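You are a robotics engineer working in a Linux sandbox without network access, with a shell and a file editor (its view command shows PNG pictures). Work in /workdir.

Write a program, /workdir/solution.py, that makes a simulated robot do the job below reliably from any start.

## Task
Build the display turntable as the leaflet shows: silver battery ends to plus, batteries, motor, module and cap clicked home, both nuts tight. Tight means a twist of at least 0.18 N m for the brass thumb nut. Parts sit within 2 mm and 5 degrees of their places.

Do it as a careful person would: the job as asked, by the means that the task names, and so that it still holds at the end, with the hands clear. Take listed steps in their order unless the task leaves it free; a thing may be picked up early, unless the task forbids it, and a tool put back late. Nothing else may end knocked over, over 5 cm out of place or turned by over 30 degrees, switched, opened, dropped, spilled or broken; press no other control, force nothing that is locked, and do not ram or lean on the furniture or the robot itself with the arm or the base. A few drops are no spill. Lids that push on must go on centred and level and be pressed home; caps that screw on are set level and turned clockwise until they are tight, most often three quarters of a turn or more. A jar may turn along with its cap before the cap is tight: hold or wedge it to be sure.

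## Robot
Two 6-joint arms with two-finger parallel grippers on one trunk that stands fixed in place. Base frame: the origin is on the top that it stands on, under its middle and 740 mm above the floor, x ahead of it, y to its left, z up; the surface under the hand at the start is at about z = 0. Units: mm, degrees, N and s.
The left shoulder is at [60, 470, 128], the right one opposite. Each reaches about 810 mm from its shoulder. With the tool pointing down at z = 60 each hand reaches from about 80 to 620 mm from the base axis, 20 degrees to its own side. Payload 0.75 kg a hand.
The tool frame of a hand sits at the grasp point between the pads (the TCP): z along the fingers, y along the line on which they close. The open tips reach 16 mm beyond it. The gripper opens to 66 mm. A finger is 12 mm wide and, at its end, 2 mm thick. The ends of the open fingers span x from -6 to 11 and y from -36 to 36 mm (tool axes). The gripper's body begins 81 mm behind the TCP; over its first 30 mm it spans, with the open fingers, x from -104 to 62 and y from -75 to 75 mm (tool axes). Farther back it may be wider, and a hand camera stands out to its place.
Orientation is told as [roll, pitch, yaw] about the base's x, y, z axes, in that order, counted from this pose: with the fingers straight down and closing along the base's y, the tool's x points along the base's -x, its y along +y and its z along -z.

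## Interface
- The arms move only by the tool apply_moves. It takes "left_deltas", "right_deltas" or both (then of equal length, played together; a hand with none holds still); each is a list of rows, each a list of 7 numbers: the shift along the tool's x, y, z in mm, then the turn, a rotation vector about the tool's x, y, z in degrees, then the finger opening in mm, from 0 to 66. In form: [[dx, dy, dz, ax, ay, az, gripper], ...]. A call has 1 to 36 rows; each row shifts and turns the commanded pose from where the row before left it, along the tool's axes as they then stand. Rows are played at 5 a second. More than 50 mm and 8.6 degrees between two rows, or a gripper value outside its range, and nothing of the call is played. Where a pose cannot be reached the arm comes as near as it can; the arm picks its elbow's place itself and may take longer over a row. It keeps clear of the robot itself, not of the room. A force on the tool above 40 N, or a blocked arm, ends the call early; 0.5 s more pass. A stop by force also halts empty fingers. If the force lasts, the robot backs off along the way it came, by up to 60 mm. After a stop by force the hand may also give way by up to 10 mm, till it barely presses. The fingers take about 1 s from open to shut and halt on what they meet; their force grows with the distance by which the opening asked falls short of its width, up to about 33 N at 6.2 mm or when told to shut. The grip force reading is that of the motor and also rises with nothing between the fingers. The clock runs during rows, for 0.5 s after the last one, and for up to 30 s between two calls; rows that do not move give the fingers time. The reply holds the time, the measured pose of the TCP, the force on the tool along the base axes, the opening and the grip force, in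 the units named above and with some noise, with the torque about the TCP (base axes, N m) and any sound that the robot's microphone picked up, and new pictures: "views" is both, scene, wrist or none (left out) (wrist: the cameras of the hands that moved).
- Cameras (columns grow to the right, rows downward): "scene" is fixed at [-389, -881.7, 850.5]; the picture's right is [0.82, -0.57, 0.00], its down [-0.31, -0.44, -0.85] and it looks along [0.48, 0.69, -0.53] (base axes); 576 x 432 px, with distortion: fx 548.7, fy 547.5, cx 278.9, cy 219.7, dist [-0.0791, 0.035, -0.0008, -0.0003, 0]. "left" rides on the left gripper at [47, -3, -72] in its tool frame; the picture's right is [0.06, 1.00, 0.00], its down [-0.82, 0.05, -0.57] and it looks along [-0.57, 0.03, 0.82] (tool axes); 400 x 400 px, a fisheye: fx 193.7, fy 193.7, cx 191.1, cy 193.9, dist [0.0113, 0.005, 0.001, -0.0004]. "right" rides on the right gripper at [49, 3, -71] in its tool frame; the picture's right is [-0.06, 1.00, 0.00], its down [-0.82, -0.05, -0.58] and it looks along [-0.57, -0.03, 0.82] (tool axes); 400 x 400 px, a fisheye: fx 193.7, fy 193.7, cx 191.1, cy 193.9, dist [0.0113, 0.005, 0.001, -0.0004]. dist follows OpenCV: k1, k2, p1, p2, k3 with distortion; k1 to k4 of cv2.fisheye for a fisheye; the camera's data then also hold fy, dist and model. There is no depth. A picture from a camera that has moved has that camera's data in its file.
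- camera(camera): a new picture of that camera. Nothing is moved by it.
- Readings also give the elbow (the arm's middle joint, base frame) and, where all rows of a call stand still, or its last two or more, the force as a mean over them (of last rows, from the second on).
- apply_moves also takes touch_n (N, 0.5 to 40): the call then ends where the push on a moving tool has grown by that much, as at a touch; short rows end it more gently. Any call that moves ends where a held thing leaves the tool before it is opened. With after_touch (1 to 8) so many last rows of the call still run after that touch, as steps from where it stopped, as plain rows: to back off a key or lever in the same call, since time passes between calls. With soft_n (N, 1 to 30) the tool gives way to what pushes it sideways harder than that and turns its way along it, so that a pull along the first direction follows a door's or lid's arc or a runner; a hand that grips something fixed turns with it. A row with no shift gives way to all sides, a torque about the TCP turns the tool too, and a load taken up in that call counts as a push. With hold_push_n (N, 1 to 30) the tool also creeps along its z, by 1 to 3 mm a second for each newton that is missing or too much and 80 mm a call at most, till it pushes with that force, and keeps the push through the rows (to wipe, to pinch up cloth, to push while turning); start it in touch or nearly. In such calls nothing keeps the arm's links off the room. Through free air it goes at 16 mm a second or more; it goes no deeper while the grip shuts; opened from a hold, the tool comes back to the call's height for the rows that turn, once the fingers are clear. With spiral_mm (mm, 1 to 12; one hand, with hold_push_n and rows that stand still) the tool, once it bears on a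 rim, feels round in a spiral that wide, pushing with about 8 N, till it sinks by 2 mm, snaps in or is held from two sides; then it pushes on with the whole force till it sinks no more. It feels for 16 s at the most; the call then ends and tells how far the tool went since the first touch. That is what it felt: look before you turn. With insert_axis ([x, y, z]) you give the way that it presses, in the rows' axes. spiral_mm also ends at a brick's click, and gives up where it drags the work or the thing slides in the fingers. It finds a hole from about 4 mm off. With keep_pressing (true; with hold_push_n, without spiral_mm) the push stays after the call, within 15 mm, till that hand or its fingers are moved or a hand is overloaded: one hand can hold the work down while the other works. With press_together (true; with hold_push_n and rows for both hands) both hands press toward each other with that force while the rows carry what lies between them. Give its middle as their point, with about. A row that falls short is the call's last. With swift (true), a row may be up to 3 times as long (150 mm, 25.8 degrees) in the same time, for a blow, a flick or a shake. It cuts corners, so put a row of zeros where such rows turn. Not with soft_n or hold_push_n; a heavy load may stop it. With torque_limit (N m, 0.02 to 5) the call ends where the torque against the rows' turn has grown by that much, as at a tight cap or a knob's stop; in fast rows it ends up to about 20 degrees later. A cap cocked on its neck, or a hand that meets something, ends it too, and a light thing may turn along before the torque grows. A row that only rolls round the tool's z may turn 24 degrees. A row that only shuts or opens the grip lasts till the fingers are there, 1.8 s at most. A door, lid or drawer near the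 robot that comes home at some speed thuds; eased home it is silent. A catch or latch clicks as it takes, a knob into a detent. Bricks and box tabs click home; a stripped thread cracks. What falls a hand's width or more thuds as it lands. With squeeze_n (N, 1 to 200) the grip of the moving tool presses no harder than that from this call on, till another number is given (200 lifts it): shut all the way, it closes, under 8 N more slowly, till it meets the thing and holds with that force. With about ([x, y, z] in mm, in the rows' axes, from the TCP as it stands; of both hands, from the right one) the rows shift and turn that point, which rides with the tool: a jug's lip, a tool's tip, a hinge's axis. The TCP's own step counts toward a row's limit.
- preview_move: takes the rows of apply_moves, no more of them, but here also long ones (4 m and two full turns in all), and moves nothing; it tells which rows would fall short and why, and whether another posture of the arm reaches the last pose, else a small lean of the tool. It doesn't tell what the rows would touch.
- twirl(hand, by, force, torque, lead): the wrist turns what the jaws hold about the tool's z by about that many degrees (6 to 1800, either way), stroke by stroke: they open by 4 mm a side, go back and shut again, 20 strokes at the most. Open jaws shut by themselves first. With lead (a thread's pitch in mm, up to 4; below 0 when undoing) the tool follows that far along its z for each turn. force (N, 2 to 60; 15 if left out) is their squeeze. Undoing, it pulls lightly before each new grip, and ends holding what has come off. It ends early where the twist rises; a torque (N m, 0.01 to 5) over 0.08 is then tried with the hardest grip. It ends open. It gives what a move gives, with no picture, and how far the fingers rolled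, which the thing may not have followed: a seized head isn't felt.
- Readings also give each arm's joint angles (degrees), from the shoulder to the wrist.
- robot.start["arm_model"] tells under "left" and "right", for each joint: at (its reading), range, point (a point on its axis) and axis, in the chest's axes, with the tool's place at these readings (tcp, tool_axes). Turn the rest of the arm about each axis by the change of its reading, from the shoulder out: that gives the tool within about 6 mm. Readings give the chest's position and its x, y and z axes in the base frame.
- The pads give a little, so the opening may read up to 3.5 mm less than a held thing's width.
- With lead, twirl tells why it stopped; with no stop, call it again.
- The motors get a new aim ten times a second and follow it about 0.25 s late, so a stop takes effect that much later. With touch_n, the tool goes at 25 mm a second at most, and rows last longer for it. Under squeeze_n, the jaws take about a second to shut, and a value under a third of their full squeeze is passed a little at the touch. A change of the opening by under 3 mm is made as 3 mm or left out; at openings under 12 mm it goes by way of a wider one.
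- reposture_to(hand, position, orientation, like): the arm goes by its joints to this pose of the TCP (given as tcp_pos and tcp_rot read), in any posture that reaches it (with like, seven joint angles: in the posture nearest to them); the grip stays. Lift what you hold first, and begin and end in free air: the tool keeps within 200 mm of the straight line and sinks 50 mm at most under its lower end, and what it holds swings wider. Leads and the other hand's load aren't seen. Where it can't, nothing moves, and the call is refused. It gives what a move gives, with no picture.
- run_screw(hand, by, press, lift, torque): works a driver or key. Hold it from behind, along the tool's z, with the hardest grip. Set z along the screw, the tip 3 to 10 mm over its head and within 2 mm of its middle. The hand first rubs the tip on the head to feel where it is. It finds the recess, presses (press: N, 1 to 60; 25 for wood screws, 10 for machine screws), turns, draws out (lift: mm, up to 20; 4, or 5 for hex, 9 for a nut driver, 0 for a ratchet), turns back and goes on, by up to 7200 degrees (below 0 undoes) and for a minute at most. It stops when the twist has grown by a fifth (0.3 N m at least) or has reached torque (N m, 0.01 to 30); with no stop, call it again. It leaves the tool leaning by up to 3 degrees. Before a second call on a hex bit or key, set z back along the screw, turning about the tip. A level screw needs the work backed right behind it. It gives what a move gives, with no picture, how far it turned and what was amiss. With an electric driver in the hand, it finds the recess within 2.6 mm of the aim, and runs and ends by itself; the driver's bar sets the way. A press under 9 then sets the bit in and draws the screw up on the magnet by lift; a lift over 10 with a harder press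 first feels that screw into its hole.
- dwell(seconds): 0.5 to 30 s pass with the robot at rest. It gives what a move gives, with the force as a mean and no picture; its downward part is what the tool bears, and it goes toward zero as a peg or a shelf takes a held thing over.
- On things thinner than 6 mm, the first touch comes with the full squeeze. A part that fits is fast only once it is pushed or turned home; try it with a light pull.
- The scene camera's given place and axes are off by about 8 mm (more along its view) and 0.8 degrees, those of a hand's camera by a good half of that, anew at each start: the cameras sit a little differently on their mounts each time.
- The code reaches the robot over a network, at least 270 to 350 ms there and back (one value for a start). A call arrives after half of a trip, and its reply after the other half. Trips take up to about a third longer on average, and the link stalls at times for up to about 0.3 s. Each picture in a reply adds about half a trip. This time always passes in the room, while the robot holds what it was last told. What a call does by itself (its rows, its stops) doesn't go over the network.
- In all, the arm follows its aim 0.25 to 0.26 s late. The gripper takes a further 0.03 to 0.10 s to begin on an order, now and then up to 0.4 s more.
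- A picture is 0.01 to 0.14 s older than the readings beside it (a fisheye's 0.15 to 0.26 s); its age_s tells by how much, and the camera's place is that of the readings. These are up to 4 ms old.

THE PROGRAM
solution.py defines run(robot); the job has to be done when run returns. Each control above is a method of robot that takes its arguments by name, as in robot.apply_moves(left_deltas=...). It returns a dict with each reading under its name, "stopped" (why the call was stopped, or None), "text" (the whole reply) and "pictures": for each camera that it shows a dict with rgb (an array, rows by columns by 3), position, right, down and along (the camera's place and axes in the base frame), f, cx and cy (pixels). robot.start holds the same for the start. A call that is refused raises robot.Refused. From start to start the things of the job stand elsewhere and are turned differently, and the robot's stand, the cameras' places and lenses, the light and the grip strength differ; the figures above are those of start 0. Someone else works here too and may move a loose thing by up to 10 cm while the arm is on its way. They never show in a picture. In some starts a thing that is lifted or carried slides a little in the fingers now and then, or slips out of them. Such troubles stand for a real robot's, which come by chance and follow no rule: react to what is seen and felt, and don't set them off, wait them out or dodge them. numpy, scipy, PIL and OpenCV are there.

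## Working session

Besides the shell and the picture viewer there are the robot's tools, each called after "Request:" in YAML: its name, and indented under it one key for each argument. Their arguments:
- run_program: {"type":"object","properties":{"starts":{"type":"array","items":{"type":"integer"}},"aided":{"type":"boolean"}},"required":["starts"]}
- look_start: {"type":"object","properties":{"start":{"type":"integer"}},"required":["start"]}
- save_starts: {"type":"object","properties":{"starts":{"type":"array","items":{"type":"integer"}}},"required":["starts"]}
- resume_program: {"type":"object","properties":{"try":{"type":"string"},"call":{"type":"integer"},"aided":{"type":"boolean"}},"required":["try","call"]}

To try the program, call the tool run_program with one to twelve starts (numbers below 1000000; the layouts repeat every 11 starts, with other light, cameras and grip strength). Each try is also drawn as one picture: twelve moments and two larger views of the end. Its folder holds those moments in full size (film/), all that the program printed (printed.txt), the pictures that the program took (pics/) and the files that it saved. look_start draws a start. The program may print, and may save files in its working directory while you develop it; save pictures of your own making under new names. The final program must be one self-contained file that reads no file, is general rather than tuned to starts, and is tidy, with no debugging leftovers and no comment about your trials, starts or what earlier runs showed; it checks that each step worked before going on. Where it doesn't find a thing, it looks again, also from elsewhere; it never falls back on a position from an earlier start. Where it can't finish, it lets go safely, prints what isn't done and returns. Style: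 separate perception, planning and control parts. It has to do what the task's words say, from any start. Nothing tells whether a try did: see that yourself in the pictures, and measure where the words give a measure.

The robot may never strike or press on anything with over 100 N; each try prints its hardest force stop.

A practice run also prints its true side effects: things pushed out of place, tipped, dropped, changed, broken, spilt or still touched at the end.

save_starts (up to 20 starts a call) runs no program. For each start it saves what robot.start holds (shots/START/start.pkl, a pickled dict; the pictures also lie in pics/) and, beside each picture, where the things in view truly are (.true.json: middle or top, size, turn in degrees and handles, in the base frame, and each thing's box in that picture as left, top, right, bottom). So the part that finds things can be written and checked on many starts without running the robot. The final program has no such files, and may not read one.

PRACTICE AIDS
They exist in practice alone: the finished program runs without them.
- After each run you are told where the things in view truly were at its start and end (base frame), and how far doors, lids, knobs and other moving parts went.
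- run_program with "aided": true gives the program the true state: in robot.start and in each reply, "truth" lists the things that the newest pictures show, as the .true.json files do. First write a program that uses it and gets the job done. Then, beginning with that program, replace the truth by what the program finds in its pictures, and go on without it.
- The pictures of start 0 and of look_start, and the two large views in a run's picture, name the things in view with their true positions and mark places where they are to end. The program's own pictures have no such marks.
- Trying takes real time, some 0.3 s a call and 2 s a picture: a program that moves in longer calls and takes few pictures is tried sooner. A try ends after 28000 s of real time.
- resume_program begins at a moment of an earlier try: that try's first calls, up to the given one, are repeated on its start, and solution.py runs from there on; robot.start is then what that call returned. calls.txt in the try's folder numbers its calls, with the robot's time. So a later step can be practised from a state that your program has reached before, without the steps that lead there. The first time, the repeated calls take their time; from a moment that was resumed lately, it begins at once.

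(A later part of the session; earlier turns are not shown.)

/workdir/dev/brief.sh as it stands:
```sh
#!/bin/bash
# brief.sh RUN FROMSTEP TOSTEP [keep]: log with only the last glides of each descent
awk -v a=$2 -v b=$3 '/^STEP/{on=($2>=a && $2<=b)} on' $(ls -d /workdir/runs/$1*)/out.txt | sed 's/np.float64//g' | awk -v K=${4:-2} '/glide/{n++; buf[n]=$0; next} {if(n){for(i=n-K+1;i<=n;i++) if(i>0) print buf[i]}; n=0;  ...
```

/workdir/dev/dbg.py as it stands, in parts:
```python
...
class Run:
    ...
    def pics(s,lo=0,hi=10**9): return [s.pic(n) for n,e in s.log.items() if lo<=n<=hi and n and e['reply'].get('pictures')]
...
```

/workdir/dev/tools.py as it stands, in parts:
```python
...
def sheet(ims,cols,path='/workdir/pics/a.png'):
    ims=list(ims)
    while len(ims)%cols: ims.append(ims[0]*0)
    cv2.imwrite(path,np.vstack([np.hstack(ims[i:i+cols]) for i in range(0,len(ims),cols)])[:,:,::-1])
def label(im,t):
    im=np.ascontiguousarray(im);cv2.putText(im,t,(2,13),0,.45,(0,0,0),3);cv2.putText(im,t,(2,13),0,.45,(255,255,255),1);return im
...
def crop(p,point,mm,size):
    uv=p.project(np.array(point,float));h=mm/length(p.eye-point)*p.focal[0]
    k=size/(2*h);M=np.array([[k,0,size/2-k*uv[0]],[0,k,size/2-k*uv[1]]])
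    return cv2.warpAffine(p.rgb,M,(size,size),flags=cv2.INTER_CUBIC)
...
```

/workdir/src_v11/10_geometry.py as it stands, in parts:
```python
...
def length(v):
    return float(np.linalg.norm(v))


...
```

```bash
cd /workdir && dev/brief.sh 039_start44 1 1 2 150 | head -30; echo ......; dev/brief.sh 039_start44 13 13 2 150 | head -24; echo ......;  dev/brief.sh 039_start44 15 15 1 200 | head -60
```

```text
STEP 1 battery call 102 sim 275.60 wall 208.56 cpu 32.82
  inspect left [('battery', [203.9, 522.2, -0.7], 0, (0.61))]
PLAN battery left 24.06 (28.0, 49.5) (array([115., 165.,   0.]), 0.0)
  track [-0.02 -0.61  0.07 -0.   -0.01 -3.2 ] 0.60 0.60 106
     glide [-0.36  0.41  1.35] [ 0.31 -0.03 -0.06] [-1.1  0.8  9. ] 0 
     glide [-0.35  0.3   1.16] [ 0.27 -0.11 -0.11] [-0.2  3.2 12.6] 0.35 
  track [-0.35  0.44 -0.11  0.    0.14  3.14] 0.73 0.73 106
  miss [-0.79  0.14  1.01] [-0.39  2.63 13.4 ]
  closed 12.90 [ 1.16 -0.44  4.75]
TROUBLE the fingers missed the battery
  inspect left [('battery', [218.6, 539.9, 0.0], 0, (0.59))]
PLAN battery left 2.45 (14.0, 14) None
  track [-0.52  0.19 -0.15  0.    0.09 -0.09] 0.66 0.66 119
     glide [0.4  0.42 2.58] [ 0.35 -0.13  0.09] [2.3 0.6 2.7] 0 
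     glide [0.5  0.54 0.39] [ 0.44 -0.18  0.09] [ 1.7 -0.2  3.1] 0 
  track [ 0.27  0.01 -0.23  0.   -0.02  0.04] 0.66 0.66 119
  miss [0.11 0.01 0.57] [1.05 0.05 3.22]
  closed 12.90 [0.48 0.49 4.13]
  inhand [ 0.41  0.14 -0.33  0.09 -1.94  0.36] 0.53 0.58
    pic 249 held [-0.07 -0.01 21.7 ] tilt 1.17 w 12.90 [([297.0, 169.0, 69.0], 7)] 
  chassis [-0.1  -0.18  0.23  0.01 -0.01 -0.02] 0.60 334
     glide [ 0.17 -0.12 11.77] [-0.19  0.15 -0.13] [-0.1 -0.3  1.6] 0 
     glide [ 0.48 -0.71  9.58] [-0.19  0.15 -0.23] [-0.1 -0.2  2.5] 0 
  at [ 0.48 -0.71  9.58]
     glide [0.21 0.35 5.  ] [-0.08  0.05 -0.15] [-1.3  0.9  5.4] 0 
     glide [0.3  0.15 4.61] [-0.08  0.05 -0.05] [ 0.4 -1.4  6.8] 0.40 
  down 4.61 
     push 6.00 [0.14 0.12 4.09] [-0.18 -0.05 -0.08] [-0.2  0.2  7.3] 
     push 11.00 [-0.04  0.09  1.53] [ 0.01  0.15 -0.03] [ 0.8 -1.7  8.8] 
     push 11.00 [ 0.05  0.2  -0.46] [0.01 0.15 0.07] [ 0.1 -2.9 10. ] snap
......
STEP 13 ball call 926 sim 1689.00 wall 962.02 cpu 71.17
  inspect right [('cap', [472.2, -139.8, -2.9], 0, (0.41))]
  strays [([470.0, -148.0, 16.0], 0, (0.41))]
PLAN ball right 3.46 (14.0, 14) None
  track [ 0.31  0.78  0.06 -0.    0.   -0.  ] 0.42 0.42 32
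     glide [-0.09 -0.18  1.79] [0.16 0.13 0.1 ] [0.3 0.2 2.7] 0 
     glide [ 0.4   0.46 -0.6 ] [0.22 0.04 0.12] [1.1 0.4 2.5] 0 
  track [-0.84  0.37  0.   -0.   -0.   -0.  ] 0.33 0.33 32
  miss [ 0.68  0.59 -1.22] [1.06 0.68 2.6 ]
  closed 0.00 [-1.35 -0.15  4.36]
TROUBLE the fingers missed the ball
  inspect left [('ball', [174.7, 23.7, 9.4], 0, (0.51))]
PLAN ball left 1.26 (6.0, 14) None
  track [ 0.29 -0.    0.02  0.    0.   -0.  ] 0.50 0.50 32
     glide [-0.13 -0.27  1.22] [-0.21 -0.06 -0.04] [-0.8 -1.4  2.1] 0 
     glide [-0.03  0.04 -0.48] [-0.21 -0.06 -0.04] [ 0.5 -1.9  2.3] 0 
  track [-0.31  2.08  0.02 -0.   -0.   -0.  ] 0.38 0.38 32
  miss [ 1.91  0.21 -0.57] [ 0.53 -1.45  2.7 ]
     glide [-0.3   0.07  2.09] [-0.18 -0.15 -0.15] [ 0.  -2.   3.2] 0 
     glide [-0.21 -0.31 -0.49] [-0.08 -0.12 -0.15] [ 0.6 -0.5  2.4] 0 
  track [ 1.99 -1.02  0.04  0.    0.   -0.  ] 0.46 0.46 32
  miss [-1.25  1.91 -0.98] [ 0.13 -0.7   2.89]
  closed 12.10 [ 0.43 -1.84  3.71]
    pic 972 held [ 0.01 -0.05 19.67] tilt 0.30 w 12.10 [([285.0, 63.0, 109.0], 3)] ERR left ball| -0.05 0.98 -2.34 0.88 0.44
......
STEP 15 cap call 1065 sim 1968.90 wall 1102.97 cpu 84.62
SURVEY 13 [('cap', [467.0, -148.0, 6.0], (0.45))]
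  inspect right [('cap', [471.4, -147.6, -1.4], 0, (0.38))]
  strays [([472.0, -147.0, 2.0], 19, (0.45)), ([462.0, -150.0, 13.0], 101, (0.45)), ([462.0, -150.0, 13.0], 101, (0.44))]
  hole 150.00 [ 74.1   95.3  107.83]
  hole 48.67 [ 69.87  81.5  106.33]
PLAN cap right 51.90 (170.0, 22) (array([187. , -15. ,  23.5]), 180.0)
  track [-0.58 -1.47  0.    0.11  0.02 -0.  ] 0.33 0.26 81
TROUBLE the cap has moved
  inspect right [('cap', [467.7, -146.9, 3.1], 29, (0.4))]
  strays [([462.0, -148.0, 14.0], 98, (0.44)), ([471.0, -148.0, -2.0], 11, (0.44)), ([480.0, -148.0, 13.0], 107, (0.43))]
  hole 102.00 [ 61.1  78.8 102. ]
  hole 137.67 [115.33 121.63 144.17]
PLAN cap right 10.15 (28.0, 22) None
  track [ 0.62 -1.04 -0.    0.2   0.12  0.  ] 0.26 0.26 81
TROUBLE the cap has moved
  inspect right [('cap', [467.0, -149.2, 3.2], 28, (0.38))]
  strays [([466.0, -148.0, 8.0], 84, (0.45)), ([470.0, -144.0, 6.0], 22, (0.43)), ([469.0, -154.0, 13.0], 121, (0.43))]
  hole 5.00 [22.53 24.63 27.17]
PLAN cap right 18.34 (91.0, 22) (array([188.96,  -8.54,  20.5 ]), 90.0)
  track [-2.89 -1.79 -0.58 -0.24  0.17 -0.  ] 0.53 0.42 81
     glide [ 0.13 -0.35 -0.93] [ 0.05 -0.14  0.24] [1.5 1.6 2.8] 0 
  track [ 0.11  0.62 -0.28  0.05  0.78  0.  ] 0.56 0.45 81
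  miss [-0.03 -1.03 -0.96] [1.08 0.69 2.36]
  closed 20.70 [2.13 1.9  3.77]
  inhand [-0.19 -0.02  0.08  0.01  0.45 -0.01] 0.51 0.51
    pic 1108 held [-9.51 -0.09 10.34] tilt 90.64 w 20.70 [([194.0, -14.0, 52.0], 90)] 
     glide [-0.13  0.09 -0.88] [-0.09  0.04  0.02] [0.2 0.8 6.9] 0.60 
  inspect right []
  strays [([185.0, -20.0, 20.0], 92, (0.58)), ([185.0, -20.0, 21.0], 93, (0.58)), ([185.0, -21.0, 21.0], 95, (0.57))]
  hole 70.67 [69.   71.47 74.  ]
PLAN cap right 8.22 (59.0, 22) (array([196.04, -45.  ,  14.6 ]), 25.999999999999996)
  track [-0.51  0.06 -0.07  0.12  0.11 -0.  ] 0.44 0.35 81
     glide [-0.76 -1.18  0.39] [-0.63  0.25 -0.17] [-1.  -3.5  2. ] 0 
  track [ 0.15 -0.14  0.04  0.18  0.25  0.  ] 0.67 0.53 79
  miss [-0.78 -0.13  1.05] [-1.46 -2.99  1.98]
  closed 20.70 [-1.2  -5.2   1.88]
  inhand [-0.31  0.01  0.08  0.    0.61 -0.  ] 0.65 0.65
    pic 1138 held [-10.83   0.06  18.49] tilt 27.01 w 20.70 [([205.0, -44.0, 55.0], 24)] 
     glide [ 0.6   1.62 -2.82] [ 0.05 -0.06 -0.13] [-1.  -2.6  6.8] 1.49 
  inspect left [('cap', [197.2, -43.0, 8.1], 0, (0.76))]
  hole 252.67 [254.   254.33 254.83]
  hole 253.33 [249.63 253.57 254.  ]
PLAN cap left 0.06 (0.0, 22) None
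  track [ 0.12  0.15 -0.04  0.21  0.21 -0.  ] 0.72 0.72 79
     glide [-0.07 -0.71  0.15] [-0.26 -0.15 -0.23] [ 0.3 -2.6  2.7] 0 
  track [ 0.03 -0.41 -0.06  0.04 -0.16 -0.  ] 0.61 0.61 80
  miss [ 0.06  0.1  -0.18] [ 0.47 -1.96  2.36]
  closed 21.10 [-0.62  1.78  3.71]
  inhand [-0.12  0.39  0.23  2.56  0.68  0.  ] 0.62 0.64
    pic 1171 held [ 1.51  0.06 19.76] tilt 0.19 w 21.10 [([313.0, 108.0, 142.0], 1)] ERR left cap| 0.59 -0.14 -1.90 -0.42 0.44
  chassis [ 0.12  0.35  0.04  0.03  0.02 -0.  ] 0.70 266
     glide [-0.2  -0.07 10.68] [-0.28 -0.26 -0.05] [ 0.7 -0.7  2.6] 0 
  at [-0.2  -0.07 10.68]
     glide [-0.19  0.12  5.88] [-0.37 -0.31 -0.05] [0.3 0.6 5.9] 0.72 
  down 5.88 
     push 6.00 [-0.93  0.68  5.79] [-0.2  -0.2  -0.05] [-0.6  0.7  5.2] 
     push 11.00 [-1.15  1.11  5.3 ] [-0.11 -0.15 -0.05] [ 1.9 -2.3 10. ] 
     push 16.00 [-1.75  2.57 -0.15] [ 0.31  0.12 -0.05] [ 2.7 -3.3  9.9] snap
  chassis [-0.23 -0.36 -0.3   0.   -0.   -0.  ] 0.73 614
```

```bash
cd /workdir/dev && cat > t117.py <<'EOF'
from dbg import *
R=Run('039_start44',1066,1095); P=[p for p in R.pics()]
c=np.array([472,-143,10.]); ims=[]
for p in P:
    if length(p.eye-c)<230: ims.append(label(crop(p,c,30,260),f'{p.n} {length(p.eye-c):.0f}')); print(p.n,[(t['centre'],t['tilt'],t['yaw']) for t in p.truth if 'cap' in t['name']])
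R=Run('039_start44',103,125); c=np.array([204,522,7.])
for p in R.pics()[:6]: ims.append(label(crop(p,c,50,260),f'{p.n}')); print(p.n,[(t['centre'],t['tilt'],t['yaw']) for t in p.truth if 'batt' in t['name']])
sheet(ims,6)
EOF
python3 t117.py
```

```text
1083 [([476.0, -148.0, 11.0], 85, 104.0)]
1084 [([476.0, -148.0, 11.0], 85, 104.0)]
1086 [([476.0, -148.0, 11.0], 85, 104.0)]
1087 [([476.0, -148.0, 11.0], 85, 104.0)]
1088 [([476.0, -148.0, 11.0], 85, 104.0)]
1089 [([476.0, -148.0, 11.0], 85, 104.0)]
1090 [([476.0, -148.0, 11.0], 85, 104.0)]
1091 [([476.0, -148.0, 11.0], 85, 104.0)]
1092 [([476.0, -148.0, 11.0], 85, 104.0)]
1094 [([476.0, -148.0, 11.0], 85, 104.0)]
105 [([209.0, 522.0, 7.0], 0, -12.0), ([331.0, 171.0, 31.0], 1, -90.0)]
107 [([209.0, 522.0, 7.0], 0, -12.0), ([331.0, 171.0, 31.0], 1, -90.0)]
```

View /workdir/pics/a.png

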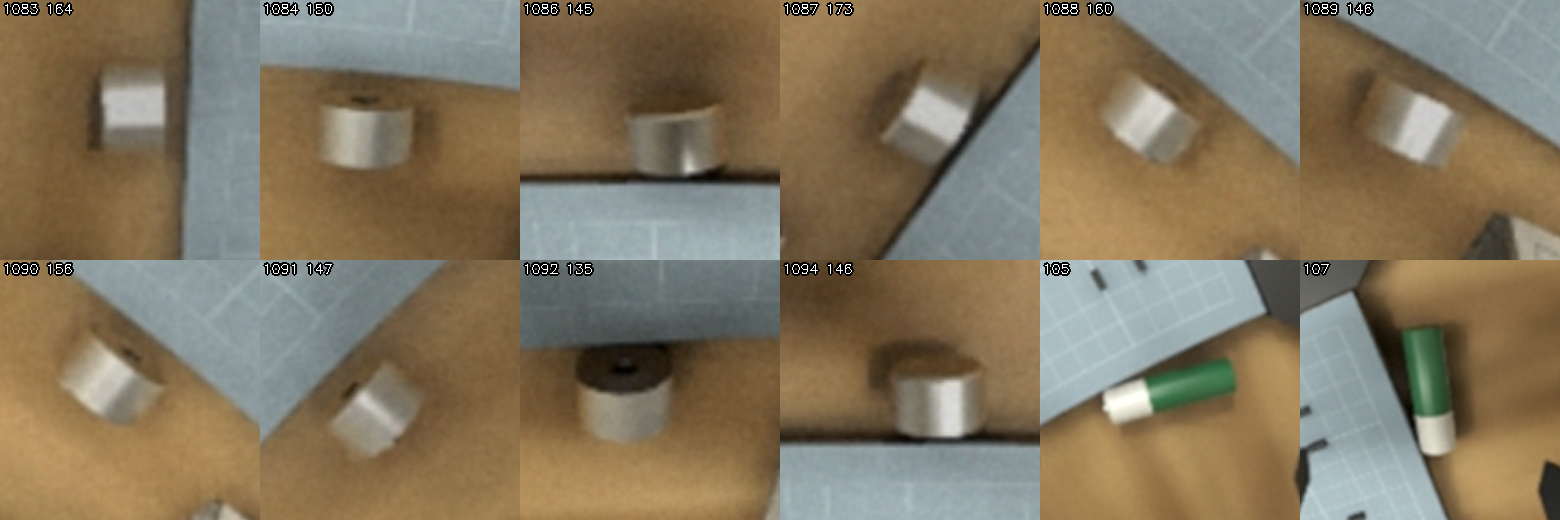

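```bash
cd /workdir; ls; wc -l src/*.py
```

```text
build.py
dev
pics
runs
shots
solution.py
src
src_v10
src_v11
src_v7
src_v8
src_v9
start0
    26 src/00_head.py
     8 src/05_log.py
   322 src/10_geometry.py
    98 src/15_chain.py
   189 src/20_kit.py
   109 src/25_workplace.py
   330 src/30_perception.py
   312 src/35_finding.py
   302 src/40_planning.py
   257 src/50_control.py
   234 src/60_crew.py
   389 src/70_builder.py
  2576 total
```

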